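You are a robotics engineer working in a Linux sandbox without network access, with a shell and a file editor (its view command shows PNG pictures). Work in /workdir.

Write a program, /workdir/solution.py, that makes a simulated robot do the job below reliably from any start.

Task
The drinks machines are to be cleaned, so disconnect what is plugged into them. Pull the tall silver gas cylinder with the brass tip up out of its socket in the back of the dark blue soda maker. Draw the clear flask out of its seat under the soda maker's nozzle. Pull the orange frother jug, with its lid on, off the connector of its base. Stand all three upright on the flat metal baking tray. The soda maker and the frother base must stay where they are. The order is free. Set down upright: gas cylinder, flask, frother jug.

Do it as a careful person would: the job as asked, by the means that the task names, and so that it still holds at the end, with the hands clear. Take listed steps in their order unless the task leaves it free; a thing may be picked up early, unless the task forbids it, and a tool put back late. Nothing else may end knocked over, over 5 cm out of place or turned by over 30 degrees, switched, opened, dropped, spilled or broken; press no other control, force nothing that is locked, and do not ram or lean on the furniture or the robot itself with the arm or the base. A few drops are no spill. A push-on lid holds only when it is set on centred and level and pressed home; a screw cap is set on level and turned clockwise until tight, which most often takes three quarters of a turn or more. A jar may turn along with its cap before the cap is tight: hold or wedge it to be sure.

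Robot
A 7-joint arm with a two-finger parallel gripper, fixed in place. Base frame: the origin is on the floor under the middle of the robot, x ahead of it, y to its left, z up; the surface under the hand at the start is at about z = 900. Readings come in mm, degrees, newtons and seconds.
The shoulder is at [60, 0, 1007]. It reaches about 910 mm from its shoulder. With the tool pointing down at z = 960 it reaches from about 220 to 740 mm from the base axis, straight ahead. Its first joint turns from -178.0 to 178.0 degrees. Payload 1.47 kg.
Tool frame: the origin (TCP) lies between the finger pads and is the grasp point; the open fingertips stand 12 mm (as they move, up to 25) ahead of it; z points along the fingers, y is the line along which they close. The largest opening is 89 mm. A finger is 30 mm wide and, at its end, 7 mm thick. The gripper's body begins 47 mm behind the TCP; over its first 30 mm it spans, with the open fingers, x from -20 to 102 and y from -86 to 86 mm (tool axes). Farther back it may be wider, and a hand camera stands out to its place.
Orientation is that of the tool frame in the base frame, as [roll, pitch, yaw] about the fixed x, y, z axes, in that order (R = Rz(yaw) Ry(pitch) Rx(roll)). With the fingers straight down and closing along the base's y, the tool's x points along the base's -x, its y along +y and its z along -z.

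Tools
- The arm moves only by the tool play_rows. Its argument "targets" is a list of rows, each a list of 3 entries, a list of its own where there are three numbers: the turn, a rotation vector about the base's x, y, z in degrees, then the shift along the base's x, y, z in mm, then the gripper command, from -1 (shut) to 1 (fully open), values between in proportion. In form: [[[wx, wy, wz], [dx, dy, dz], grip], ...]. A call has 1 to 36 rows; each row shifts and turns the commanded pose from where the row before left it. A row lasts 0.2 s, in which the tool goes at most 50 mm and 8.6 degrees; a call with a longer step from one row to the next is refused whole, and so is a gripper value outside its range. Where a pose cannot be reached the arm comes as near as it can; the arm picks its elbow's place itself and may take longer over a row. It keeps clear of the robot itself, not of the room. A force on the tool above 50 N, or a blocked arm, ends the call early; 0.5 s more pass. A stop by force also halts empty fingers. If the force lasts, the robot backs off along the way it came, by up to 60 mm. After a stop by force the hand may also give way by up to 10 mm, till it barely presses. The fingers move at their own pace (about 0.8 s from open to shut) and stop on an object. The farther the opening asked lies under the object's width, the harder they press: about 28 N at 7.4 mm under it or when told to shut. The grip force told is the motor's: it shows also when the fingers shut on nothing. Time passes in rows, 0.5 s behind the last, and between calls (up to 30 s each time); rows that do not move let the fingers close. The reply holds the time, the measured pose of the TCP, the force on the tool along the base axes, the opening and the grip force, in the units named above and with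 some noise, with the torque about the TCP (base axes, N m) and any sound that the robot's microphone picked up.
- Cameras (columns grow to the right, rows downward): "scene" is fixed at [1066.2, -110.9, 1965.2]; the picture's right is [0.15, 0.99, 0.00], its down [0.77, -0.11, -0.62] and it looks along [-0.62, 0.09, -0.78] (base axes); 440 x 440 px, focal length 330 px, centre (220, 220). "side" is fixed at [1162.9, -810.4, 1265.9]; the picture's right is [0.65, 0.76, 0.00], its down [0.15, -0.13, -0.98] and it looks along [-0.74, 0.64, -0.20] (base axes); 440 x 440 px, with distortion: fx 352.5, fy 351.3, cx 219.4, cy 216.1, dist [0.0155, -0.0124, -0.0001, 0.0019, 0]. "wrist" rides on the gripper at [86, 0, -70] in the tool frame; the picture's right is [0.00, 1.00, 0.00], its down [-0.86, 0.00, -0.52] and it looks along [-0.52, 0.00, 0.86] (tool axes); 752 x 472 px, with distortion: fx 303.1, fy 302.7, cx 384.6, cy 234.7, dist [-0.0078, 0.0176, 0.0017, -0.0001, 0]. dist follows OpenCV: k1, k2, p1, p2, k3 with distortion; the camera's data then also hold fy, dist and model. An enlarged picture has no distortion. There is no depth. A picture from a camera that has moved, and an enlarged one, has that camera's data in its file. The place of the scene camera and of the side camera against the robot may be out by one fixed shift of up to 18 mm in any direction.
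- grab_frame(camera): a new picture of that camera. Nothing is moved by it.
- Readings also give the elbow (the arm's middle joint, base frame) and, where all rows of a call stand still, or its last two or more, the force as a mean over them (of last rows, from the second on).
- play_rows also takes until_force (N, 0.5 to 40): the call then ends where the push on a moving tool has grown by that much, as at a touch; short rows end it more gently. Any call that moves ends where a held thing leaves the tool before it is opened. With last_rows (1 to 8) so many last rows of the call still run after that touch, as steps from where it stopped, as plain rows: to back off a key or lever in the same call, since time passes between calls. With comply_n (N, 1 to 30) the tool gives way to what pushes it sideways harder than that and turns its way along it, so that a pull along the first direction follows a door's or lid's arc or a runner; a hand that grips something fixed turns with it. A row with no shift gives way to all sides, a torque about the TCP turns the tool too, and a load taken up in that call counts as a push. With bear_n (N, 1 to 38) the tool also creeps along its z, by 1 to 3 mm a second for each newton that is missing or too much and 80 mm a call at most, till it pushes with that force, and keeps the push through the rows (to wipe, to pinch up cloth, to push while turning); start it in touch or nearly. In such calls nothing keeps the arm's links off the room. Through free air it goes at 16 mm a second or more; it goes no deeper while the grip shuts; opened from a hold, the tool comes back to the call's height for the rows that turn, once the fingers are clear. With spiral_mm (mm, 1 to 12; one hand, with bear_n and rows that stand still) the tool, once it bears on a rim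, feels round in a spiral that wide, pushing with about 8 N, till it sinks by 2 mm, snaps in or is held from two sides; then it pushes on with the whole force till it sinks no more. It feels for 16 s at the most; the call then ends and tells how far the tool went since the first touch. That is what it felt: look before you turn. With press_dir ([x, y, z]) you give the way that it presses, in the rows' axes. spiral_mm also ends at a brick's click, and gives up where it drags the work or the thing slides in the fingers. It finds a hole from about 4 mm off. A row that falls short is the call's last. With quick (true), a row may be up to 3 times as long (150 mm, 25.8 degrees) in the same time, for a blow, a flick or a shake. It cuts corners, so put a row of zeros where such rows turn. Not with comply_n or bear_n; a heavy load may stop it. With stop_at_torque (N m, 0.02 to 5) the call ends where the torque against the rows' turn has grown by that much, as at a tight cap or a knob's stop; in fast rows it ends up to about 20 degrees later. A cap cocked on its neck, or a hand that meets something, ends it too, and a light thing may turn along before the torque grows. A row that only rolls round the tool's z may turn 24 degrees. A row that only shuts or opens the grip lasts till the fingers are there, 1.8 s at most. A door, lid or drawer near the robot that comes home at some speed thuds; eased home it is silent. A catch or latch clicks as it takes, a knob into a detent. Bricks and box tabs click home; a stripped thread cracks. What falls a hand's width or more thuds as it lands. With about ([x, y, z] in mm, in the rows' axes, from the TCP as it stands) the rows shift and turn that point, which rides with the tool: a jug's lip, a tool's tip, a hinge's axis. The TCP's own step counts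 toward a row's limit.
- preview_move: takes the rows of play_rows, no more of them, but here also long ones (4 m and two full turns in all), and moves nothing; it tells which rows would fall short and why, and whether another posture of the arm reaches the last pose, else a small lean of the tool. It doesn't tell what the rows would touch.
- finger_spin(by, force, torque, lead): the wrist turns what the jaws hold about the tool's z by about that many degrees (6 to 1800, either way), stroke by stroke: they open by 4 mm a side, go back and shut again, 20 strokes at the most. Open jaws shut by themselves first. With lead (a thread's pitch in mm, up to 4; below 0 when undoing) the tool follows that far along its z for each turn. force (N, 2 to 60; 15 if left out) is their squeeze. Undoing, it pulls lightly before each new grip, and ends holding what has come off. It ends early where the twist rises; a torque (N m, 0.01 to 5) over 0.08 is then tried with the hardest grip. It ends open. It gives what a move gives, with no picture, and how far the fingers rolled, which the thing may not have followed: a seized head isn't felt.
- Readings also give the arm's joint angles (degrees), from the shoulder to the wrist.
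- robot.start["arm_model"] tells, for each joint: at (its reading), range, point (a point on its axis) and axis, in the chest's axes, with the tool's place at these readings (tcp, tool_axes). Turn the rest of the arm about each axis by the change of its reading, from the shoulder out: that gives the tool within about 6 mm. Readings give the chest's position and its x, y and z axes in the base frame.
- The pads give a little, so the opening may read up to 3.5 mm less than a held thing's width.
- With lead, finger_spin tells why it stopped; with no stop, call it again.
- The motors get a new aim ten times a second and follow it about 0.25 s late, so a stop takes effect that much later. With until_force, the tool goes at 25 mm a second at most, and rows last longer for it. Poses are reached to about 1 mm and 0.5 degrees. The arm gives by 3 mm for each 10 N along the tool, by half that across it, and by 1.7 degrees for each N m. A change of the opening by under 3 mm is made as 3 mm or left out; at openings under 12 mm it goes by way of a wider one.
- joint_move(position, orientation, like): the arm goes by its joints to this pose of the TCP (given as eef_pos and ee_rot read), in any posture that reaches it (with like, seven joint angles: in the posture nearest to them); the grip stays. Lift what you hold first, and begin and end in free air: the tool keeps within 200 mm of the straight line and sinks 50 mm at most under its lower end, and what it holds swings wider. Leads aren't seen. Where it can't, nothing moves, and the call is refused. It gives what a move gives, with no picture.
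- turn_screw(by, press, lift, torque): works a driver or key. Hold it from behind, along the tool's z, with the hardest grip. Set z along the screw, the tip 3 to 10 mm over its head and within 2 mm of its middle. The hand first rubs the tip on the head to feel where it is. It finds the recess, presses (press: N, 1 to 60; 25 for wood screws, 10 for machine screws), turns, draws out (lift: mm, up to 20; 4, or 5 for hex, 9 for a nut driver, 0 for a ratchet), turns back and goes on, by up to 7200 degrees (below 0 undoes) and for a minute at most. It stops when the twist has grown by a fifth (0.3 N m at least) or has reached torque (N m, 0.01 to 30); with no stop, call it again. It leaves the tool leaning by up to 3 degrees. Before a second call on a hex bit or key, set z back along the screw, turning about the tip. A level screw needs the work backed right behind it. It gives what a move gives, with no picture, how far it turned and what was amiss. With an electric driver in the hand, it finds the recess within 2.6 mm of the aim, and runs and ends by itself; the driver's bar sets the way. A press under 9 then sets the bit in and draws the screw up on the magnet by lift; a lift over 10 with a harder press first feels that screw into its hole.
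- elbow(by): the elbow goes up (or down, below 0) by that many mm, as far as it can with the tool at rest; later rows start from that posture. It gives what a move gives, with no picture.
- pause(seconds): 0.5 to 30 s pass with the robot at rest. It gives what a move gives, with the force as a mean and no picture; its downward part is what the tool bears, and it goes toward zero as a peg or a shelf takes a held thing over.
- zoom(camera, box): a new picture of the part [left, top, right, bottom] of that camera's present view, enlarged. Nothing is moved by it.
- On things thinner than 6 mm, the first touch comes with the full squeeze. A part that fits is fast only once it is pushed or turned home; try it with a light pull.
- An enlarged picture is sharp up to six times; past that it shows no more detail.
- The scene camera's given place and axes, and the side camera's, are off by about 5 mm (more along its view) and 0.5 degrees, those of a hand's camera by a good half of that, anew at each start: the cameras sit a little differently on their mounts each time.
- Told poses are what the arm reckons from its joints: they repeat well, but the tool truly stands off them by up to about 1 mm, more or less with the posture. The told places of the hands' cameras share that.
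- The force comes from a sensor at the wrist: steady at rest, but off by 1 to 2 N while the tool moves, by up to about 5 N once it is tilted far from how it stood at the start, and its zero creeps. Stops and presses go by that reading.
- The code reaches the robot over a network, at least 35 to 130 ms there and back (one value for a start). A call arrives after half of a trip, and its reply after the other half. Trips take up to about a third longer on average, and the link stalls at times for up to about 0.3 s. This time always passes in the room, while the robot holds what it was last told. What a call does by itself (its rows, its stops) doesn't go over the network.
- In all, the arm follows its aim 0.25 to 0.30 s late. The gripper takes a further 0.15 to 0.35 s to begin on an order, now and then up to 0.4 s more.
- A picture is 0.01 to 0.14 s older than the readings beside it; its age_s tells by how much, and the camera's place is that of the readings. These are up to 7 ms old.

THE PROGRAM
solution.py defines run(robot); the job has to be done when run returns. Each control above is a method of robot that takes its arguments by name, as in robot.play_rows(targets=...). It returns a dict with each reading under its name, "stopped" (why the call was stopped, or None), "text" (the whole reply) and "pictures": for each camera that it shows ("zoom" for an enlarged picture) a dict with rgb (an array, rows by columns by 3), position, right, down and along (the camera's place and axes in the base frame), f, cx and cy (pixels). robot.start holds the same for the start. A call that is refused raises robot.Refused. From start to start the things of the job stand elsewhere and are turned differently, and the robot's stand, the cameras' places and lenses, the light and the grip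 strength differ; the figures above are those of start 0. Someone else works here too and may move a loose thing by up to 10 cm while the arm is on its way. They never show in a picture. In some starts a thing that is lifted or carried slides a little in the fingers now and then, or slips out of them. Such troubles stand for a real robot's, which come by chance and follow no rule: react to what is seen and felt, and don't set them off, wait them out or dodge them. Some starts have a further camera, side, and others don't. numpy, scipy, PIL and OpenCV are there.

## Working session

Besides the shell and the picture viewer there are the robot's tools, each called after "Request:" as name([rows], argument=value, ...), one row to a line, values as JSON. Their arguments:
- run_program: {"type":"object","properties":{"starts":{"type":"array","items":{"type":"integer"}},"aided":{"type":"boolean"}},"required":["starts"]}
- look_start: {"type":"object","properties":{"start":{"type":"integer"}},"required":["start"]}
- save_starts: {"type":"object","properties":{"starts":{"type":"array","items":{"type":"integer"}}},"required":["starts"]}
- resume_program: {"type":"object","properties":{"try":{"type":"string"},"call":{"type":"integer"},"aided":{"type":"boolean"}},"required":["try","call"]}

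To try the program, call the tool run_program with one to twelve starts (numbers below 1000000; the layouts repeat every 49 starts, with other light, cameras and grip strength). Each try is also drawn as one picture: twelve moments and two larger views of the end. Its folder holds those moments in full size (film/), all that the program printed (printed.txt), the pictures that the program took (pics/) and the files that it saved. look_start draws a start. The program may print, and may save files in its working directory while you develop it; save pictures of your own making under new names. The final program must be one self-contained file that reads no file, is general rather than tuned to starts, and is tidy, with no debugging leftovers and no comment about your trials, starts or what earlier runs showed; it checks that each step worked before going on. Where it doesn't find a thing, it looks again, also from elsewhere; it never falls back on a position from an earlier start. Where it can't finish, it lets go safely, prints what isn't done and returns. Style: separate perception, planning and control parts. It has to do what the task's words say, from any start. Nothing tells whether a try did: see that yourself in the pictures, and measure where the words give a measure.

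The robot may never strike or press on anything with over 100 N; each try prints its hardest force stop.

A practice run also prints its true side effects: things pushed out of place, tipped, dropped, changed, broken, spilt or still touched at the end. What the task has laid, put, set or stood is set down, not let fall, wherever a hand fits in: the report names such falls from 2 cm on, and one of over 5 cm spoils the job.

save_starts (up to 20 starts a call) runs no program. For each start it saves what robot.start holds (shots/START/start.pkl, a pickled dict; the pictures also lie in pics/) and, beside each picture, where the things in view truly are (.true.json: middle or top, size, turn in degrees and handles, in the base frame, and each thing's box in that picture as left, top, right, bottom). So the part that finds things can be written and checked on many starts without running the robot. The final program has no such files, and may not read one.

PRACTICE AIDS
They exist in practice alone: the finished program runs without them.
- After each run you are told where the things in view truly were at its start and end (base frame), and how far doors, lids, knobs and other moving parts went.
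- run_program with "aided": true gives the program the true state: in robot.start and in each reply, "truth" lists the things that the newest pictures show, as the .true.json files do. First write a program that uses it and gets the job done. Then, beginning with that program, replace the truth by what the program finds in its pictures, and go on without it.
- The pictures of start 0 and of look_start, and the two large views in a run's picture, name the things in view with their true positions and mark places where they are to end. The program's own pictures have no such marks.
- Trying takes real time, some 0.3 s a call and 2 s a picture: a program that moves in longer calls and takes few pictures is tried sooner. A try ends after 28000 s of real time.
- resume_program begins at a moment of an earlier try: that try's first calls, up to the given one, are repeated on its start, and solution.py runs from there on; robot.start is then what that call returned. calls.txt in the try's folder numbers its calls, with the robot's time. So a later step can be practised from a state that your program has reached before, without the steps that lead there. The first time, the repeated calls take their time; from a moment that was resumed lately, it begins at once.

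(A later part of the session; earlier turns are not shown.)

```bash
cd /workdir && sed -n 1,400p dev/src/c_plan.py
```

```text
# =============================================================================
# Planning
# =============================================================================

# Capsules (link, one end, other end, radius) of the arm standing straight up, from the shoulder.
ARM_CAPSULES = [
    (0, (0, 0, -240), (0, 0, -70), 52), (1, (0, 0, 0), (0, 80, 0), 51),
    (2, (0, 85, 0), (0, 85, 105), 49), (2, (0, 45, 108), (0, 0, 110), 49),
    (2, (0, 0, 165), (0, 0, 165), 48), (3, (15, 0, 215), (15, 0, 215), 50),
    (3, (45, 10, 285), (52, -25, 293), 51), (4, (52, -72, 293), (-25, -72, 390), 49),
    (4, (-25, -35, 392), (-25, 0, 395), 51), (5, (-25, 0, 445), (-25, 0, 495), 45),
    (5, (-25, -35, 540), (-25, -56, 635), 44), (6, (-25, 10, 635), (-25, -20, 635), 48),
    (6, (-65, 0, 632), (-105, 0, 625), 50), (6, (-60, 0, 675), (-101, 0, 675), 45),
    (6, (-101, 0, 715), (-101, 0, 715), 43)]
ELBOW_STRAIGHT = 28.0
CAMERA_PLACE, CAMERA_DIP = np.array([86.0, 0.0, -70.0]), 28.0
STOP_COST = 15.0
MARGIN, LEG_MARGIN = 17.0, 9.0


def prism(x, y, yaw, half_x, half_y, radius, foot, top):
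    """An upright box with rounded corners; with no half sizes, a round post."""
    return np.array([x, y, np.radians(yaw), half_x, half_y, radius, foot, top], float)


ROBOT_STAND = [prism(25, 42, 0, 155, 180, 0, 0, 750), prism(-100, 170, 0, 0, 0, 65, 0, 1520),
               prism(-100, 168, 0, 85, 100, 20, 1470, 1630), prism(-1350, 0, 0, 1000, 2000, 0, 0, 2500)]


# Things that aren't looked for are taken to fill these blocks: low at the counter's front, higher farther off and at its ends.
CLUTTER = [prism(1230, 0, 0, 1000, 2000, 0, 0, TABLE + 65), prism(1760, 0, 0, 1000, 2000, 0, 0, TABLE + 180),
           prism(1230, 1610, 0, 1000, 1000, 0, 0, TABLE + 160), prism(1050, -1620, 0, 1000, 1000, 0, 0, TABLE + 130)]


def prisms_of(things):
    """Prisms that stand for the parts of the things."""
    found = []
    for thing in things:
        for part in SHAPES[thing.name]:
            if isinstance(part, Box):
                pieces = [(part.u, (-max(part.half_widths), max(part.half_widths)), 0, part.z)]
            elif isinstance(part, Round):
                rings = np.vstack([np.linspace(a, b, 1 + int(abs(a[1] - b[1]) // 6), endpoint=False)
                                   for a, b in zip(part.profile, part.profile[1:])] + [part.profile[-1]])
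                pieces = [((part.u, part.u), (part.v, part.v), (r0 + r1) / 2, (z0, z1))
                          for (z0, r0), (z1, r1) in zip(rings, rings[1:])]
            else:
                ends = np.linspace(part.start, part.end, 2 + int(abs(part.end[2] - part.start[2]) // 80))
                pieces = [((a[0], b[0]), (a[1], b[1]), part.radius, (min(a[2], b[2]) - part.radius, max(a[2], b[2]) + part.radius))
                          for a, b in zip(ends, ends[1:])]
            for u, v, radius, z in pieces:
                x, y, _ = thing.place([np.mean(u), np.mean(v), 0])
                found.append(prism(x, y, thing.yaw, np.ptp(u) / 2, np.ptp(v) / 2, radius, *(thing.foot + np.array(z))))
    return found


def load_spheres(thing, pos, rot):
    """Rows of (x, y, z, radius) in the tool frame that stand for a thing held with the tool at this pose."""
    rows = []
    for part in SHAPES[thing.name]:
        if isinstance(part, Rod):
            rows += [(*end, part.radius + 2) for end in (part.start, part.end)]
        else:
            heights, radii = np.array(part.profile, float).T
            for z in np.arange(heights[0] + 11, heights[-1], 22):
                radius = np.interp(z, heights, radii) + 1.5
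                rows.append((part.u, part.v, np.clip(z, radius - 4, max(heights[-1] - radius + 8, heights[0] + 11)), radius))
    rows = np.array(rows, float)
    return np.column_stack([(thing.place(rows[:, :3]) - pos) @ rot, rows[:, 3]])


def tool_axes(azimuth, pitch, camera_up=True):
    """Fingers along `azimuth`, dipped by `pitch`, closing along a level line."""
    z = np.cos(np.radians(pitch)) * heading(azimuth) - np.sin(np.radians(pitch)) * UP
    y = heading(azimuth + (-90 if camera_up else 90))
    return np.column_stack([np.cross(y, z), y, z])


def prism_distance(points, prisms):
    """Signed distance of points (..., 3) to each prism: (..., len(prisms))."""
    return paired_distance(points[..., None, :].astype(np.float32), np.asarray(prisms, np.float32))


def paired_distance(points, prisms):
    x, y, yaw, half_x, half_y, radius, foot, top = (prisms[..., k] for k in range(8))
    dx, dy, z, cos, sin = points[..., 0] - x, points[..., 1] - y, points[..., 2], np.cos(yaw), np.sin(yaw)
    level = corner_distance(np.abs(dx * cos + dy * sin) - half_x, np.abs(dy * cos - dx * sin) - half_y)
    return corner_distance(level - radius, np.maximum(z - top, foot - z))


def corner_distance(a, b):
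    return np.sqrt(np.maximum(a, 0) ** 2 + np.maximum(b, 0) ** 2) + np.minimum(np.maximum(a, b), 0)


def hand_spheres(opening):
    """Rows of (x, y, z, radius) in the tool frame: palm, camera, the box opposite it, and the fingers."""
    half = opening / 2
    swing = np.arcsin((half - 9) / 55)
    joint, bend = 55 * np.cos(swing) - 91, np.arcsin(35.5 / 55) - swing
    knuckle = (35 + 42.5 * np.cos(bend) - 20 * np.sin(bend), 42.5 * np.sin(bend) + 20 * np.cos(bend) - 91)
    spheres = [(0, 0, -88, 30), (91, 0, -86, 22), (70, 0, -103, 11), (50, 0, -116, 11), (0, -45, -170, 14)]
    for s in (-1, 1):
        spheres += [(0, s * 26, -88, 30), (0, s * 12, -128, 40), (-44, s * 7, -96, 17), (-44, s * 7, -114, 17)]
        spheres += [(x, s * y, -59, 15) for x in (-10, 10) for y in (6, 18, 30, 40)]
        spheres += [(x, s * (half + 3.5), joint + 56, 4.5) for x in (-11, 0, 11)]
        spheres += [(x, s * (half + 7), joint + z, 7.5) for x in (-9, 9) for z in (43, 27)]
        spheres += [(0, s * (half + 11), joint + 13, 11), (0, s * (half + 26), joint, 11), (0, s * knuckle[0], knuckle[1], 12)]
    return np.array(spheres, float)


class Arm:
    """Kinematics for batches of postures (rows of seven joint angles in degrees)."""

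    LEVER = 300.0

    def __init__(self, start):
        model = start["arm_model"]
        chest, rot, shift = np.array(start["chest position"]), np.eye(3), np.zeros(3)
        points, axes = [], []
        for point, axis, angle in zip(model["point"], model["axis"], model["at"]):
            points.append(rot @ point + shift)
            axes.append(rot @ axis / np.linalg.norm(axis))
            undo = turn(-angle * axes[-1])
            rot, shift = undo @ rot, undo @ (shift - points[-1]) + points[-1]
        self.points, self.axes = np.array(points) + chest, np.array(axes)
        self.tcp = rot @ model["tcp"] + shift + chest
        self.tcp_axes = Rotation.from_matrix(rot @ np.array(model["tool_axes"]).T).as_matrix()
        self.low, self.high = (np.array(model["range"], float) + [10, -10]).T
        self.low[3] = ELBOW_STRAIGHT
        self.twists = np.zeros((7, 4, 4))
        self.twists[:, :3, :3] = [np.cross(np.eye(3), axis) for axis in self.axes]
        self.twists[:, :3, 3] = np.cross(self.points, self.axes)
        self.twists2 = self.twists @ self.twists
        links, spheres = [], []
        for link, a, b, radius in ARM_CAPSULES:
            for centre in np.linspace(a, b, int(np.ceil(np.linalg.norm(np.subtract(a, b)) / 45)) + 1):
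                links.append(link)
                spheres.append([*(centre + self.points[0]), radius])
        self.sphere_links, self.spheres = np.array(links), np.array(spheres)

    def links(self, q):
        """Turn and shift of every link from where it lies in the upright posture."""
        angle = np.radians(np.atleast_2d(q)).T[:, :, None, None]
        frames = np.empty((8, angle.shape[1], 4, 4))
        frames[0], frames[1:] = np.eye(4), np.eye(4) + np.sin(angle) * self.twists[:, None] + (1 - np.cos(angle)) * self.twists2[:, None]
        for j in range(2, 8):
            frames[j] = frames[j - 1] @ frames[j]
        return frames[..., :3, :3].swapaxes(0, 1), frames[..., :3, 3].swapaxes(0, 1)

    def tool(self, q, links=None):
        rot, shift = links or self.links(q)
        return rot[:, 7] @ self.tcp + shift[:, 7], rot[:, 7] @ self.tcp_axes

    def pose(self, q):
        (pos,), (rot,) = self.tool(q)
        return pos, rot

    def _jacobian(self, links, point):
        """Shift of a point (mm) and turn (mm at LEVER) for a radian of each joint: (n, 7, 6)."""
        rot, shift = links
        spin, pivot = np.einsum("njab,kjb->knja", rot[:, :7], (self.axes, self.points))
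        lever, ahead, behind = point[:, None] - pivot - shift[:, :7], [1, 2, 0], [2, 0, 1]
        return np.concatenate([spin[..., ahead] * lever[..., behind] - spin[..., behind] * lever[..., ahead], spin * self.LEVER], axis=2)

    def solve(self, seeds, pos, rot, steps=3):
        """The postures that the least joint motion from the seeds leads to, and which of them reach the pose."""
        q = np.array(seeds, float).reshape(-1, 7)
        for step in range(steps + 1):
            links = self.links(q)
            at, axes = self.tool(q, links)
            error = np.hstack([pos - at, np.radians(turn_between(axes, rot)) * self.LEVER])
            miss = np.linalg.norm(error, axis=1)
            if step == steps or miss.max() < 0.1:
                return q, miss < 0.5
            jac, damping = self._jacobian(links, at), (10 + 2 * miss)[:, None, None] * np.eye(6)
            move = np.degrees(jac @ np.linalg.solve(jac.transpose(0, 2, 1) @ jac + damping, error[..., None]))[..., 0]
            move *= np.minimum(1, 30 / (np.abs(move).max(axis=1, keepdims=True) + 1e-9))
            q = np.clip(q + move, self.low, self.high)

    def play(self, q):
        """How far the postures are from the nearest limit kept to, in degrees."""
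        return np.minimum(q - self.low, self.high - q).min(axis=1)

    def bulk(self, q, hand):
        """Rows of (x, y, z, radius): the spheres of the arm and the hand in one posture."""
        (rot,), (shift,) = self.links(q)
        pos, axes = self.pose(q)
        centres = (rot[self.sphere_links] @ self.spheres[:, :3, None])[..., 0] + shift[self.sphere_links]
        return np.column_stack([np.vstack([centres, hand[:, :3] @ axes.T + pos]), np.r_[self.spheres[:, 3], hand[:, 3]]])

    def stretch(self, pos, rot):
        """The least distance from the shoulder to the wrist with the tool at these places."""
        offset = self.tcp - self.points[5]
        along, to_axis = offset[2], np.linalg.norm(offset[:2])
        way = pos - along * rot[:, 2] - self.points[0]
        ahead = way @ rot[:, 2]
        return np.hypot(ahead, np.sqrt(np.maximum((way ** 2).sum(axis=-1) - ahead ** 2, 0)) - to_axis)

    def elbow(self, q):
        """The elbow's height, the joint motion that lifts it with the tool at rest, and mm gained per degree."""
        rot, shift = links = self.links(q)
        elbow = rot[:, 3] @ self.points[3] + shift[:, 3]
        free = np.linalg.svd(self._jacobian(links, self.tool(q, links)[0]))[0][:, :, 6]
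        gain = np.radians((self._jacobian(links, elbow)[:, :3, 2] * free[:, :3]).sum(axis=1))
        return elbow[:, 2], free * np.sign(gain)[:, None], np.abs(gain)


def move_length(moves):
    """Size of moves (rows of shift, turn and elbow rise) in mm, a degree counting as four."""
    return np.maximum(np.linalg.norm(moves[..., :3], axis=-1), 4 * np.linalg.norm(moves[..., 3:6], axis=-1))


def move_between(pos, rot, to_pos, to_rot):
    spin = turn_between(rot, to_rot)
    return np.concatenate([to_pos - pos, spin, np.zeros_like(spin[..., :1])], axis=-1)


def shift_by(vector):
    return np.r_[vector, np.zeros(4)]


class Space:
    """Clearance of the arm from itself and from obstacles, and of the hand (spheres in the tool frame) from its own.

    `slack` lets the hand come that much nearer than the arm, for the work close to the machines.
    """

    CLUSTER = 8

    def __init__(self, arm, arm_obstacles, hand_obstacles, hand, slack=0.0):
        self.arm = arm
        parts = [arm.spheres[arm.sphere_links == link] for link in range(7)]
        parts.append(np.column_stack([hand[:, :3] @ arm.tcp_axes.T + arm.tcp, hand[:, 3] - slack]))
        clusters = [(link, cluster) for link, part in enumerate(parts) for cluster in self._clusters(part)]
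        self.links, spheres = np.array([link for link, _ in clusters]), np.array([cluster for _, cluster in clusters])
        self.centres, self.radii = spheres[..., :3].astype(np.float32), spheres[..., 3].astype(np.float32)
        self.spread = (np.linalg.norm(self.centres - self.centres[:, :1], axis=2) + self.radii).max(axis=1) - self.radii[:, 0]
        self.prisms = np.array([*arm_obstacles, *hand_obstacles, *ROBOT_STAND], np.float32)
        is_hand, index = self.links[:, None] == 7, np.arange(len(self.prisms))
        for_arm, for_hand = index < len(arm_obstacles), index >= len(arm_obstacles)
        self.meetings = np.nonzero((self.links[:, None] >= 2) & (np.where(is_hand, for_hand, for_arm) | (index >= len(index) - len(ROBOT_STAND))))
        self.pairs = np.nonzero(self.links[:, None] - self.links >= 4 - is_hand)

    def _clusters(self, spheres):
        """Equal groups of spheres that lie close together, each with a central one first."""
        if len(spheres) > self.CLUSTER:
            ordered = spheres[np.argsort(spheres[:, np.ptp(spheres[:, :3], axis=0).argmax()], kind="stable")]
            cut = self.CLUSTER * int(np.ceil(len(spheres) / self.CLUSTER) // 2)
            return self._clusters(ordered[:cut]) + self._clusters(ordered[cut:])
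        spans = (np.linalg.norm(spheres[:, None, :3] - spheres[:, :3], axis=2) + spheres[:, 3]).max(axis=1) - spheres[:, 3]
        return [np.resize(spheres[np.argsort(spans)], (self.CLUSTER, 4))]

    def clearance(self, q):
        """The least gap at each posture. A cluster is gone through only where its first sphere comes near that gap."""
        rot, shift = (part[:, self.links].astype(np.float32) for part in self.arm.links(q))
        centres, radii = self.centres @ rot.swapaxes(2, 3) + shift[:, :, None], self.radii
        (cluster, obstacle), (a, b) = self.meetings, self.pairs
        outer = paired_distance(centres[:, cluster, 0], self.prisms[obstacle]) - radii[cluster, 0]
        inner = np.linalg.norm(centres[:, a, 0] - centres[:, b, 0], axis=2) - radii[a, 0] - radii[b, 0]
        room = np.minimum(outer.min(axis=1), inner.min(axis=1))
        i, k = np.nonzero(outer - self.spread[cluster] < room[:, None])
        np.minimum.at(room, i, (paired_distance(centres[i, cluster[k]], self.prisms[obstacle[k], None]) - radii[cluster[k]]).min(axis=1))
        i, k = np.nonzero(inner - self.spread[a] - self.spread[b] < room[:, None])
        gaps = np.linalg.norm(centres[i, a[k], :, None] - centres[i, b[k], None], axis=3) - radii[a[k], :, None] - radii[b[k], None]
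        np.minimum.at(room, i, gaps.min(axis=(1, 2)))
        return room

    def sweep(self, q, moves, margin, leeway=0.0):
        """Predicts straight tool moves and elbow swings from postures, as far as each keeps its margin.

        Gives the postures reached, the part of each move that is made, and a cost that grows with joint
        travel and tightness. A move that begins inside the margin may not come any closer. `leeway`, in mm
        and degrees, eases the margin and the joints' limits.
        """
        q, moves = np.array(q, float).reshape(-1, 7), np.reshape(moves, (-1, 7))
        pos, rot = self.arm.tool(q)
        stride, rise = 1 / np.ceil(move_length(moves) / 14 + 1e-6), moves[:, 6]
        done, cost, room = np.zeros(len(q)), np.zeros(len(q)), self.clearance(q)
        live = np.arange(len(q))
        while len(live):
            seeds, good, swung = q[live], np.ones(len(live), bool), rise[live] != 0
            if swung.any():
                which = live[swung]
                _, way, gain = self.arm.elbow(q[which])
                stride[which] = np.minimum(7 * gain / np.abs(rise[which]), 1 - done[which])
                seeds[swung] += way * (stride[which] * rise[which] / (gain + 1e-9))[:, None]
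                good[swung] = gain > 0.2 / (1 + leeway / 3)
            part = moves[live] * (done[live] + stride[live])[:, None]
            new, solved = self.arm.solve(seeds, pos[live] + part[:, :3], turn(part[:, 3:6]) @ rot[live])
            travel, new_room, play = np.abs(new - q[live]).max(axis=1), self.clearance(new), self.arm.play(new)
            good &= solved & (travel < 9 + leeway) & (new_room >= np.minimum(margin - leeway, room[live] - 0.05))
            good &= play >= np.minimum(-leeway, self.arm.play(q[live]))
            tight = np.maximum(0, [(50 - new_room) / 20, (17 - new_room) / 2, (8 - play) / 4, travel / 2 - 2.5])
            live = live[good]
            q[live], room[live] = new[good], new_room[good]
            cost[live] += ((1 + travel / 3) * (1 + (tight ** 2).sum(axis=0)))[good]
            done[live] += stride[live]
            live = live[done[live] < 0.9999]
        return q, done.round(3), cost

    def follow(self, q, legs, margin, leeway=0.0):
        """End postures and costs of making moves (n, legs, 7) in turn from n postures; the cost is infinite where one fails."""
        q, total = np.array(q, float).reshape(-1, 7), np.zeros(len(legs))
        for leg in np.swapaxes(legs, 0, 1):
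            live = np.isfinite(total) & leg.any(axis=1)
            if live.any():
                q[live], part, cost = self.sweep(q[live], leg[live], margin, leeway)
                total[live] += np.where(part == 1, cost, np.inf)
        return q, total


class Tree:
    """Postures that predicted moves lead to from a set of roots."""

    WEIGHT = np.array([1.0, 1.0, 0.7, 0.8, 0.5, 0.5, 0.35])

    def __init__(self, roots, costs):
        self.postures, self.costs = np.array(roots, float), np.array(costs, float)
        self.roots, self.paths = list(range(len(roots))), [[] for _ in roots]

    def nearest(self, q):
        """For each posture the node that is near and cheap, and its distance."""
        gaps = np.linalg.norm((q[:, None] - self.postures) * self.WEIGHT, axis=2)
        nodes = np.argmin(gaps + 0.1 * self.costs, axis=1)
        return nodes, gaps[np.arange(len(q)), nodes]

    def grow(self, space, nodes, moves, margin):
        """Adds the places that the moves get to, and gives the new nodes."""
        q, part, cost = space.sweep(self.postures[nodes], moves, margin)
        moves = moves * part[:, None]
        kept = np.nonzero((move_length(moves) > 25) | (np.abs(moves[:, 6]) > 6))[0]
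        self.paths += [self.paths[nodes[i]] + [moves[i]] for i in kept]
        self.roots += [self.roots[nodes[i]] for i in kept]
        self.costs = np.r_[self.costs, self.costs[nodes[kept]] + cost[kept] + STOP_COST]
        self.postures = np.vstack([self.postures, q[kept]])
        return np.arange(len(self.paths) - len(kept), len(self.paths))


class Router:
    """Finds straight tool moves and elbow swings to one of several goals, with two trees grown toward each other.

    The goal's legs must be possible from where the way ends; `leg_space` judges the arm's part in them.
    """

    BATCH = 48

    def __init__(self, space, leg_space, rng, upright=False):
        self.arm, self.space, self.leg_space, self.rng, self.upright = space.arm, space, leg_space, rng, upright

    def judge(self, start, paths, goals):
        """The cost of each path (a list of moves) with its goal's legs; infinite where one can't be made."""
        moves = np.zeros((len(paths), max(map(len, paths)), 7))
        for row, path in zip(moves, paths):
            row[:len(path)] = np.reshape(path, (-1, 7))
        q, cost = self.space.follow(np.tile(start, (len(paths), 1)), moves, MARGIN)
        cost += [goal.cost + STOP_COST * len(path) for goal, path in zip(goals, paths)]
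        made = np.nonzero(np.isfinite(cost))[0]
        if len(made):
            cost[made] += 0.5 * self.leg_space.follow(q[made], np.array([goals[i].legs for i in made]), LEG_MARGIN)[1]
        return cost

    def _wander(self, tree, other):
        """Grows a tree toward random postures, most of them on the way to the other tree."""
        count, rng = self.BATCH, self.rng
        here = tree.postures[rng.integers(len(tree.postures), size=count)]
        mix = rng.uniform(0.2, 1, (count, 1))
        targets = (1 - mix) * here + mix * other.postures[other.nearest(here)[0]]
        targets += rng.normal(0, 60, (count, 7)) * rng.random((count, 1))
        targets[::5] = rng.uniform(self.arm.low, self.arm.high, targets[::5].shape)
        nodes, gaps = tree.nearest(np.clip(targets, self.arm.low, self.arm.high))
        q = tree.postures[nodes]
        step = (targets - q) * np.minimum(1, rng.uniform(30, 100, count) / (gaps + 1))[:, None]
        moves = move_between(*self.arm.tool(q), *self.arm.tool(q + step))
        if self.upright:
            moves[:, 3:5] = 0
        swings = moves[1::6]
        swings[:] = 0
        swings[:, 6] = rng.uniform(-150, 150, len(swings))
        return tree.grow(self.space, nodes, moves, MARGIN + 6)

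    def _join(self, ahead, behind, a, b):
        """Whole paths through those pairs of nodes that a move and an elbow swing link: (path, root of behind)."""
        there = behind.postures[b]
        moves = move_between(*self.arm.tool(ahead.postures[a]), *self.arm.tool(there))
        q, part, _ = self.space.sweep(ahead.postures[a], moves, MARGIN)
        swings = np.zeros_like(moves)
        swings[:, 6] = (self.arm.elbow(there)[0] - self.arm.elbow(q)[0]) * (part == 1)
        swung, made, _ = self.space.sweep(q, swings, MARGIN)
        joins = []
        for i in np.nonzero(part == 1)[0]:
            rest = [-move for move in behind.paths[b[i]][::-1]]
            for posture, swing in ((q[i], []), (swung[i], [swings[i] * made[i]])):
                if np.abs(posture - there[i]).max() < 45 and all(abs(s[6]) > 6 for s in swing):
                    joins.append((ahead.paths[a[i]] + [moves[i]] + swing + rest, behind.roots[b[i]]))
        return joins

    def _vary(self, start, path):
        """The path with a stop or a swing left out, or with its stops shifted a little."""
        rng, stops = self.rng, [[*self.arm.pose(start), 0.0]]
        for move in path:
```

```bash
cd /workdir && sed -n 400,790p dev/src/c_plan.py
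```

```text
        for move in path:
            if move[6]:
                stops[-1][2] += move[6]
            else:
                stops.append([stops[-1][0] + move[:3], turn(move[3:6]) @ stops[-1][1], 0.0])
        if len(stops) > 2 and rng.random() < 0.6:
            first = rng.integers(1, len(stops) - 1)
            del stops[first:min(first + rng.geometric(0.6), len(stops) - 1)]
        size = rng.random() ** 2
        for i, stop in enumerate(stops):
            stop[2] *= rng.choice([0, 1, rng.uniform(0.6, 1.4)], p=[0.2, 0.6, 0.2])
            if 0 < i < len(stops) - 1 and rng.random() < 0.5:
                stop[0] = stop[0] + rng.normal(0, 50 * size, 3)
                stop[1] = turn(rng.normal(0, 18 * size, 3) * (UP if self.upright else 1)) @ stop[1]
        path = []
        for stop, after in zip(stops, stops[1:] + [None]):
            path += [np.r_[np.zeros(6), stop[2]]] if abs(stop[2]) > 6 else []
            path += [move_between(*stop[:2], *after[:2])] if after else []
        return path

    def _polish(self, start, path, goal, cost):
        idle = 0
        for _ in range(14):
            if idle == 2 or len(path) == 1:
                break
            paths = [self._vary(start, path) for _ in range(self.BATCH)]
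            costs = self.judge(start, paths, [goal] * len(paths))
            idle = 0 if costs.min() < cost - 8 else idle + 1
            if costs.min() < cost:
                path, cost = paths[np.argmin(costs)], costs.min()
        return path, cost

    def route(self, start, goals, rounds=50):
        """The goal chosen, the moves to it and their cost, or None."""
        if not goals:
            return None
        behind = Tree([goal.posture for goal in goals], [goal.cost + goal.leg_cost for goal in goals])
        ahead, best, spare = Tree([start], [0.0]), (np.inf, None, None), 2
        a, b = np.zeros(self.BATCH, int), self.rng.integers(len(goals), size=self.BATCH)
        for _ in range(rounds):
            joins = self._join(ahead, behind, a, b)
            if joins:
                costs = self.judge(start, [path for path, _ in joins], [goals[root] for _, root in joins])
                path, root = joins[np.argmin(costs)]
                best = min(best, (costs.min(), path, goals[root]), key=lambda way: way[0])
            if np.isfinite(best[0]):
                spare -= 1
                if spare < 0 or len(best[1]) == 1:
                    break
            new_a, new_b = self._wander(ahead, behind), self._wander(behind, ahead)
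            a = np.r_[0, new_a, ahead.nearest(behind.postures[new_b])[0]]
            b = np.r_[behind.nearest(ahead.postures[np.r_[0, new_a]])[0], new_b]
        return (best[2], *self._polish(start, best[1], best[2], best[0])) if np.isfinite(best[0]) else None


# A pose to work at: the fingers' opening there, the hold, the thing as it then stands, and how much this choice is disliked.
Work = namedtuple("Work", "pos rot opening hold thing cost")
# A posture in free room, the legs from it in to the work and out again, and their costs.
Goal = namedtuple("Goal", "posture legs cost leg_cost work")
# One half of a visit: the hand with its load (at the work, and in free room), the things about, and the move that takes it off the work.
Side = namedtuple("Side", "hand free_hand things first")
# A pose on the way; with a rise, a swing of the elbow at that pose.
Stop = namedtuple("Stop", "pos rot rise")
# The stops through free room and those of the legs, the work, the last posture and the cost.
Plan = namedtuple("Plan", "way legs work end cost")
LEGS_IN = 3


def stops_of(pos, rot, moves):
    stops = []
    for move in moves:
        pos, rot = pos + move[:3], turn(move[3:6]) @ rot
        stops.append(Stop(pos, rot, move[6]))
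    return stops


def moves_through(pos, rot, stops):
    moves = np.zeros((len(stops), 7))
    for move, stop in zip(moves, stops):
        if stop.rise:
            move[6] = stop.rise
        else:
            move[:], pos, rot = move_between(pos, rot, stop.pos, stop.rot), stop.pos, stop.rot
    return moves


def following(pose, before, now):
    """A stop or work that was planned for a thing at one place, for the thing at another."""
    return pose._replace(pos=now.place(before.local(pose.pos)), rot=turn(UP * (now.yaw - before.yaw)) @ pose.rot)


class Planner:
    """Turns poses to work at into goals, with the low and tight moves that lead in to them and out again."""

    SLACK, BATCH, FAILED, PATIENCE = 8.0, 64, 1e4, 3

    def __init__(self, arm, rng):
        self.arm, self.rng = arm, rng
        self.variety, self.blocks, self.good_ways = 1.0, [], deque(maxlen=16)

    def free_space(self, things, hand):
        obstacles = prisms_of(things) + self.blocks + CLUTTER
        return Space(self.arm, obstacles, obstacles, hand)

    def leg_space(self, things, hand, for_hand=True):
        obstacles = prisms_of(things) + self.blocks
        return Space(self.arm, obstacles + CLUTTER[:1], obstacles if for_hand else [], hand, self.SLACK)

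    def postures(self, poses, space, margin, seeds=30):
        """Random postures that reach the poses with room to spare, the pose of each, and its room."""
        which = np.repeat(np.arange(len(poses)), seeds)
        pos, rot = (np.array([pose[k] for pose in poses])[which] for k in (0, 1))
        q, good = self.arm.solve(self.rng.uniform(self.arm.low, self.arm.high, (len(which), 7)), pos, rot, 25)
        good &= self.arm.play(q) > 0
        q, which = q[good], which[good]
        room = np.concatenate([space.clearance(part) for part in np.array_split(q, 1 + len(q) // 200)])
        return q[room > margin], which[room > margin], room[room > margin]

    def looks(self, target, distances, blind, things, hand, shunned):
        """Goals from which the hand camera has a free view of the target, not along a blind bearing nor from a shunned place."""
        others = [thing for thing in things if np.linalg.norm((thing.origin - target)[:2]) > 135]
        rng, obstacles, poses = self.rng, prisms_of(others) + ROBOT_STAND, []
        for azimuth in bearing(target - self.arm.points[0]) + rng.uniform(-75, 75, 500):
            if any(abs(wrapped(azimuth - along)) < 45 for along in blind):
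                continue
            dip, camera_up, distance = rng.uniform(25, 70), rng.random() < 0.6, rng.uniform(*distances)
            rot = tool_axes(azimuth, dip + CAMERA_DIP * (-1 if camera_up else 1), camera_up)
            eye = target - distance * rot @ [-np.sin(np.radians(CAMERA_DIP)), 0, np.cos(np.radians(CAMERA_DIP))]
            pos = eye - rot @ CAMERA_PLACE
            if (self.arm.stretch(pos, rot) < 630 and all(np.linalg.norm(eye - place) > 120 for place in shunned)
                    and prism_distance(np.linspace(eye, target, 20)[:-3], obstacles).min() > 40):
                poses.append((pos, rot, 0.3 * (distance - distances[0])))
        if not poses:
            return []
        q, which, room = self.postures(poses[:90], self.free_space(things, hand), MARGIN + 20, 8)
        return [Goal(posture, np.zeros((0, 7)), poses[i][2] + 2 * max(0, 70 - free), 0, None) for posture, i, free in zip(q, which, room)]

    def escape(self, q, space):
        """The shift that gains the most room from a tight place."""
        ways = self.rng.normal(size=(150, 3))
        ways *= 15 / np.linalg.norm(ways, axis=1, keepdims=True)
        postures, rooms = np.tile(q, (len(ways), 1)), []
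        for _ in range(5):
            postures = space.sweep(postures, np.pad(ways, ((0, 0), (0, 4))), np.inf)[0]
            rooms.append(space.clearance(postures))
        best = np.argmax(np.sum(rooms, axis=0))
        return self.arm.pose(postures[best])[0] - self.arm.pose(q)[0]

    def random_ways(self, q, hand):
        """For each posture a level move and a steep one that takes the hand up above the clutter: (n, 2, 7)."""
        rng, count, (pos, rot) = self.rng, len(q), self.arm.tool(q)
        ways, inward = np.zeros((count, 2, 7)), bearing(self.arm.points[0] - pos)
        way = np.where(rng.random(count) < 0.4, bearing(-rot[:, :, 2]) + rng.normal(0, 25, count), inward + rng.uniform(-150, 150, count))
        reach = rng.uniform(20, 180, count) * (rng.random(count) < 0.7)
        to_radial = wrapped(inward + 180 - bearing(rot[:, :, 2])) * (np.abs(rot[:, 2, 2]) < 0.8)
        lowest = (pos[:, None, 2] + rot[:, 2] @ hand[:, :3].T - hand[:, 3]).min(axis=1)
        rise = np.maximum(0, CLUTTER[0][7] + MARGIN + rng.uniform(8, 130, count) - lowest)
        drift = rise * rng.uniform(0, 1.2, count) * (rng.random(count) < 0.7)
        ways[:, 0, :3] = heading(way) * reach[:, None]
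        ways[:, 0, 5] = np.clip(to_radial * rng.uniform(-0.3, 0.8, count), -reach / 2, reach / 2) * (rng.random(count) < 0.7)
        ways[:, 1, :3] = heading(inward + rng.normal(0, 45, count)) * drift[:, None] + UP * rise[:, None]
        ways[:, 1, 5] = np.clip(to_radial * rng.uniform(-0.2, 0.6, count), -rise / 2, rise / 2) * (rng.random(count) < 0.6)
        return ways

    def ways_out(self, q, side):
        """From each posture a way to free room: its legs (n, 3, 7), end posture and cost, which is infinite where none is found.

        After the side's first move random ways are tried, then, as long as that helps, ways near those that did best.
        """
        rng, space, free = self.rng, self.leg_space(side.things, side.hand), self.free_space(side.things, side.free_hand)
        legs, costs = np.zeros((len(q), 3, 7)), np.full(len(q), np.inf)
        legs[:, 0, :3] = side.first
        off, first_costs = space.follow(q, legs[:, :1], LEG_MARGIN)
        able, ends, tried, idle = np.nonzero(np.isfinite(first_costs))[0], off.copy(), [], 0
        which = rng.choice(able, self.BATCH if len(able) else 0)
        ways = self.random_ways(off[which], side.free_hand)
        ways[:len(self.good_ways)] = np.reshape(self.good_ways, (-1, 2, 7))[:len(ways)]
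        while len(able) and idle <= self.variety and len(tried) < 8 * self.BATCH:
            middle, level_part, level_cost = space.sweep(off[which], ways[:, 0], LEG_MARGIN + 1)
            end, steep_part, steep_cost = space.sweep(middle, ways[:, 1], LEG_MARGIN + 1)
            made = ways * np.column_stack([level_part, steep_part])[..., None]
            reach, drift = np.linalg.norm(made[..., :2], axis=2).T
            lack = MARGIN + 3 - free.clearance(end)
            scores = np.where(lack > 0, self.FAILED + 5 * lack - reach, level_cost + steep_cost + 0.3 * reach + 0.1 * drift)
            for i, way, posture, score in zip(which, made, end, scores):
                if score < min(costs[i], self.FAILED / 2):
                    legs[i, 1:], ends[i], costs[i] = way, posture, score
            if scores.min() < 60:
                break
            idle += bool(tried) and scores.min() > tried[0][0] - 10
            tried = sorted(tried + list(zip(scores, which, ways)), key=lambda entry: entry[0])
            _, which, ways = map(np.array, zip(*(tried[k] for k in rng.integers(6, size=self.BATCH))))
            which = np.where(rng.random(self.BATCH) < 0.3, rng.choice(able, self.BATCH), which)
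            ways += rng.normal(0, [[30, 30, 0, 0, 0, 12, 0], [30, 30, 20, 0, 0, 10, 0]], ways.shape) * rng.random((self.BATCH, 2, 1))
        if np.isfinite(costs).any():
            self.good_ways.append(legs[np.argmin(costs), 1:])
        return legs, ends, costs

    def visits(self, works, sides, things, wanted=7):
        """Goals at the best of the works; `sides` gives a work's way in (backward) and its way out."""
        works = sorted(works, key=lambda work: work.cost + self.variety * self.rng.uniform(0, 60))[:120]
        if not works:
            return []
        q, which, room = self.postures(works, self.leg_space(things, hand_spheres(40), for_hand=False), LEG_MARGIN + 1, 40)
        order = {i: works[i].cost + 6 * max(0, 40 - room[which == i].max()) + self.variety * self.rng.uniform(0, 30) for i in set(which)}
        goals, served = [], 0
        for i in (sorted(order, key=order.get) * 2)[:45]:
            mine = q[which == i][np.argsort(-np.minimum(room[which == i], 30), kind="stable")[:8]]
            way_in, way_out = sides(works[i])
            legs_out, _, cost_out = self.ways_out(mine, way_out)
            made = np.isfinite(cost_out)
            if not made.any():
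                continue
            legs_in, starts, cost_in = self.ways_out(mine[made], way_in)
            for start, a, b, cost in zip(starts, legs_in, legs_out[made], cost_in + cost_out[made]):
                if np.isfinite(cost):
                    goals.append(Goal(start, np.vstack([-a[::-1], b]), works[i].cost + 0.2 * cost, 0.3 * cost, works[i]))
            served += np.isfinite(cost_in).any()
            if served == wanted:
                break
        return goals

    def plan(self, q, goals, things, hand, upright=False):
        """The way from a posture to the best of the goals, or None."""
        router = Router(self.free_space(things, hand), self.leg_space(things, hand, for_hand=False), self.rng, upright)
        found = router.route(q, goals)
        if not found:
            return None
        goal, moves, cost = found
        stops = stops_of(*self.arm.pose(q), [*moves, *goal.legs])
        end = router.space.follow(q, np.array([[*moves, *goal.legs]]), -np.inf)[0][0]
        return Plan(stops[:len(moves)], stops[len(moves):], goal.work, end, cost)

    def still_free(self, q, plan, things, hand):
        """Whether the rest of a plan can be made from this posture, with a little leeway on the margins."""
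        moves = moves_through(*self.arm.pose(q), plan.way + plan.legs)[None]
        q, way_cost = self.free_space(things, hand).follow(q, moves[:, :len(plan.way)], MARGIN, 5)
        leg_cost = self.leg_space(things, hand, for_hand=False).follow(q, moves[:, len(plan.way):], LEG_MARGIN, 4)[1]
        return np.isfinite(way_cost + leg_cost)[0]

    def picks(self, q, thing, hold, others):
        """Plans, each with another grasp, to take a thing by a hold and bring it out into free room."""
        things, works = others + [thing], grasps(self.arm, thing, hold, others, self.blocks)
        goals = self.visits(works, lambda work: (open_side(work, things), lifting_side(work, others)), others)
        while plan := self.plan(q, goals, things, hand_spheres(max(fit[1] for fit in hold.fits))):
            yield plan
            goals = [goal for goal in goals if goal.work is not plan.work]

    def carry(self, q, grasp, tray, others):
        """A plan to stand the held thing on the tray, keeping it upright all the way."""
        works = [work for spot, cost in tray_spots(self.arm, tray, grasp.thing, others)
                 for work in settings(self.arm, grasp, spot, cost, prisms_of(others) + self.blocks)]
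        goals = self.visits(works, lambda work: (lowering_side(work, others), open_side(work, others + [work.thing])), others)
        return self.plan(q, goals, others, loaded_hand(grasp), upright=True)

    def transfer(self, q, thing, tray, others):
        """Plans to pick a thing up and to carry it to the tray: the best of a few, by the safest hold that allows any."""
        for hold, _ in product(HOLDS[thing.name], range(self.PATIENCE)):
            pairs = [(pick, carry) for pick in islice(self.picks(q, thing, hold, others), 3) if (carry := self.carry(pick.end, pick.work, tray, others))]
            if pairs:
                return min(pairs, key=lambda pair: pair[0].cost + 2 * pair[1].cost)
        return None


def hand_room(hand, places, rot, obstacles):
    """The least clearance of the hand's spheres with the tool at any of these places."""
    centres = hand[:, :3] @ rot.T + np.reshape(places, (-1, 1, 3))
    return (prism_distance(centres, obstacles).min(axis=2) - hand[:, 3]).min()


# A way to hold a thing: the point in its frame and its width there, how far the fingers must draw back to be clear of it,
# how far it may slide down in them, the azimuths of the fingers in its frame, their pitches with the camera up and with it
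# down (the best first), and fits: how far the point lies ahead of the TCP, the opening, and how much that is disliked.
Hold = namedtuple("Hold", "point width back sag azimuths pitches_up pitches_down fits")
ALL_ROUND = range(0, 360, 5)
ACROSS_THE_HANDLE = [side * (90 + skew) for skew in np.arange(-5, 31, 2.5) for side in (-1, 1)]
JUG_HANDLE = Hold((81.5, 0, 78), 12, 42, 30, ACROSS_THE_HANDLE, (34, 32, 36, 40), (), ((0, 24, 0), (4, 26, 45), (8, 28, 100), (13, 28, 180)))
FLASK_BODY = Hold((0, 0, 100), 79, 40, 55, ALL_ROUND, (10, 14, 5), (20, 15), ((4, 88.5, 0), (8, 88.5, 20)))
FLASK_NECK = Hold((0, 0, 203), 42, 32, 25, ALL_ROUND, (0, 5, -5, 10), (5, 15, 22), ((7, 62, 0), (13, 54, 20)))
CYLINDER_BODY = Hold((0, 0, 150), 60, 40, 105, ALL_ROUND, (15, 8, 22, 0, -10), (20, 10, 0, 30), ((4, 76, 0), (9, 70, 20)))
CYLINDER_TIP = Hold((0, 0, 288), 23, 35, 30, ALL_ROUND, (20, 35, 5, 50, 65, 80), (20, 35, 5, 50, 65, 80), ((6, 44, 0), (15, 34, 20)))
# The holds of each thing, those that bear the most sliding first.
HOLDS = {"frother jug": [JUG_HANDLE, JUG_HANDLE._replace(pitches_up=(20, 27, 45, 50), pitches_down=(30, 40, 50))],
         "flask": [FLASK_BODY, FLASK_BODY._replace(point=(0, 0, 116), sag=40), FLASK_NECK],
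         "gas cylinder": [CYLINDER_BODY, CYLINDER_BODY._replace(point=(0, 0, 195), sag=60), CYLINDER_TIP]}
HOVER = 20.0
# The lift that frees each thing from its seat, and about what it weighs.
LIFTS = {"frother jug": 25, "flask": 15, "gas cylinder": 62}
WEIGHTS = {"frother jug": 4.0, "flask": 1.3, "gas cylinder": 9.5}


def grasps(arm, thing, hold, others, blocks):
    """The poses from which the open hand fits round the thing, and the shut one can lift it."""
    fixed, own, shut, works = prisms_of(others) + blocks, prisms_of([thing]), hand_spheres(hold.width), []
    tilts = [(pitch, camera_up, 8 * rank + 40 * (not camera_up))
             for camera_up, pitches in ((True, hold.pitches_up), (False, hold.pitches_down)) for rank, pitch in enumerate(pitches)]
    for ahead, opening, cost in hold.fits:
        hand = hand_spheres(opening)
        for azimuth, (pitch, camera_up, dislike) in product(hold.azimuths, tilts):
            rot = tool_axes(thing.yaw + azimuth, pitch, camera_up)
            pos = thing.place(hold.point) - ahead * rot[:, 2]
            stretch = arm.stretch(pos, rot)
            if stretch < 647:
                room = hand_room(hand, [pos - back * rot[:, 2] for back in (0, 10, 20, 35)], rot, fixed + own)
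                lifted = hand_room(shut, [pos + LIFTS[thing.name] * UP], rot, fixed)
                lever = abs(hold.point[0] * np.cos(np.radians(azimuth)))
                if room > 1.2 and lifted > 2.5:
                    works.append(Work(pos, rot, opening, hold, thing,
                                      cost + dislike + 2 * lever + 12 * max(0, 10 - min(room, lifted)) + max(0, stretch - 600)))
    return works


def loaded_hand(work, sagged=True):
    """The spheres of the hand and its load, with or without room for the load to slide down."""
    load = load_spheres(work.thing, work.pos, work.rot)
    slid = [load[0] - np.r_[share * work.hold.sag * work.rot[2], 0] for share in (0.5, 1) if sagged]
    return np.vstack([hand_spheres(work.hold.width), load, *slid])


def open_side(work, things):
    hand = hand_spheres(work.opening)
    return Side(hand, hand, things, -work.hold.back * work.rot[:, 2])


def lifting_side(work, others):
    return Side(loaded_hand(work, sagged=False), loaded_hand(work), others, UP * LIFTS[work.thing.name])


def lowering_side(work, others):
    return Side(loaded_hand(work), loaded_hand(work), others, UP * (work.hold.sag + HOVER))


# The socket rail that the frother is plugged into, and room for what stands behind and beside the machines, from the frother base.
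ROUND_THE_FROTHER = [prism(-175, 412, 0, 31, 500, 0, 0, TABLE + 114), prism(455, 480, 0, 300, 500, 53, 0, TABLE + 145),
                     prism(610, 275, 0, 300, 500, 125, 0, TABLE + 170), prism(360, 665, 0, 500, 500, 0, 0, TABLE + 160),
                     prism(430, -830, 0, 300, 300, 0, 0, TABLE + 100), prism(560, -300, 0, 300, 300, 0, 0, TABLE + 130)]


def far_corner(arm, tray):
    """The signs of the tray's own axes that lead away from the robot."""
    return -np.sign(tray.local(arm.points[0])[:2])


def surroundings(arm, things, sought=()):
    """Blocks that bound the clearings in which the hand may go low, and cover the counter while a tall thing is unfound."""
    unfound = [thing for thing in sought if thing.name not in things and thing.name not in SEATS]
    blocks = [prism(1290, 0, 0, 1000, 2000, 0, 0, max(part[7] for part in prisms_of(unfound)))] if unfound else []
    if tray := things.get("tray"):
        u, v = far_corner(arm, tray) * (TRAY_HALF + 330)
        blocks += [prism(*tray.place([u, 0, 0])[:2], tray.yaw, 300, 600, 0, 0, TABLE + 110),
                   prism(*tray.place([0, v, 0])[:2], tray.yaw, 600, 300, 0, 0, TABLE + 35)]
    if base := things.get("frother base"):
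        blocks += [block + prism(base.x, base.y, 0, 0, 0, 0, 0, 0) for block in ROUND_THE_FROTHER]
    return blocks


def floor_left(tray, thing):
    """How far the foot of a thing is from the edge of the tray's floor, across and along the tray."""
    return TRAY_HALF - np.abs(tray.local(thing.origin)[:2]) - foot_radius(thing)


def tray_spots(arm, tray, thing, others):
    """Places on the tray with their costs. It is filled from its far end, which is kept for the jug as that needs the most room."""
    standing = [other for other in others if other.name in HOLDS and floor_left(tray, other).min() > 0]
    rank = 0 if thing.name == "frother jug" else 1 + sum(other.name != "frother jug" for other in standing)
    slot = far_corner(arm, tray) * ((-20, 112), (25, -12), (-50, -105))[rank]
    half = floor_left(tray, replace(thing, x=tray.x, y=tray.y)) - 22
    for local in half * np.array(list(product(np.linspace(-1, 1, 5), np.linspace(-1, 1, 9)))):
        spot = tray.place([*local, TRAY_FLOOR])
        yield spot, np.linalg.norm(local - slot) + sum(3 * max(0, 135 - np.linalg.norm(other.origin - spot)) for other in standing)


def settings(arm, grasp, spot, cost, obstacles):
    """The poses at which the held thing stands on the spot, turned any way."""
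    hand, works = loaded_hand(grasp), []
    for spin in range(-180, 180, 10):
        thing = grasp.thing.moved(spot - grasp.thing.origin, spin)
        pos, rot = following(grasp, grasp.thing, thing)[:2]
        stretch = arm.stretch(pos, rot)
        if stretch < 635 and (room := hand_room(hand, [pos, pos + grasp.hold.sag * UP], rot, obstacles)) > 12:
            works.append(grasp._replace(pos=pos, rot=rot, thing=thing, cost=cost + 3 * max(0, 40 - room) + max(0, stretch - 580)))
    return works
```

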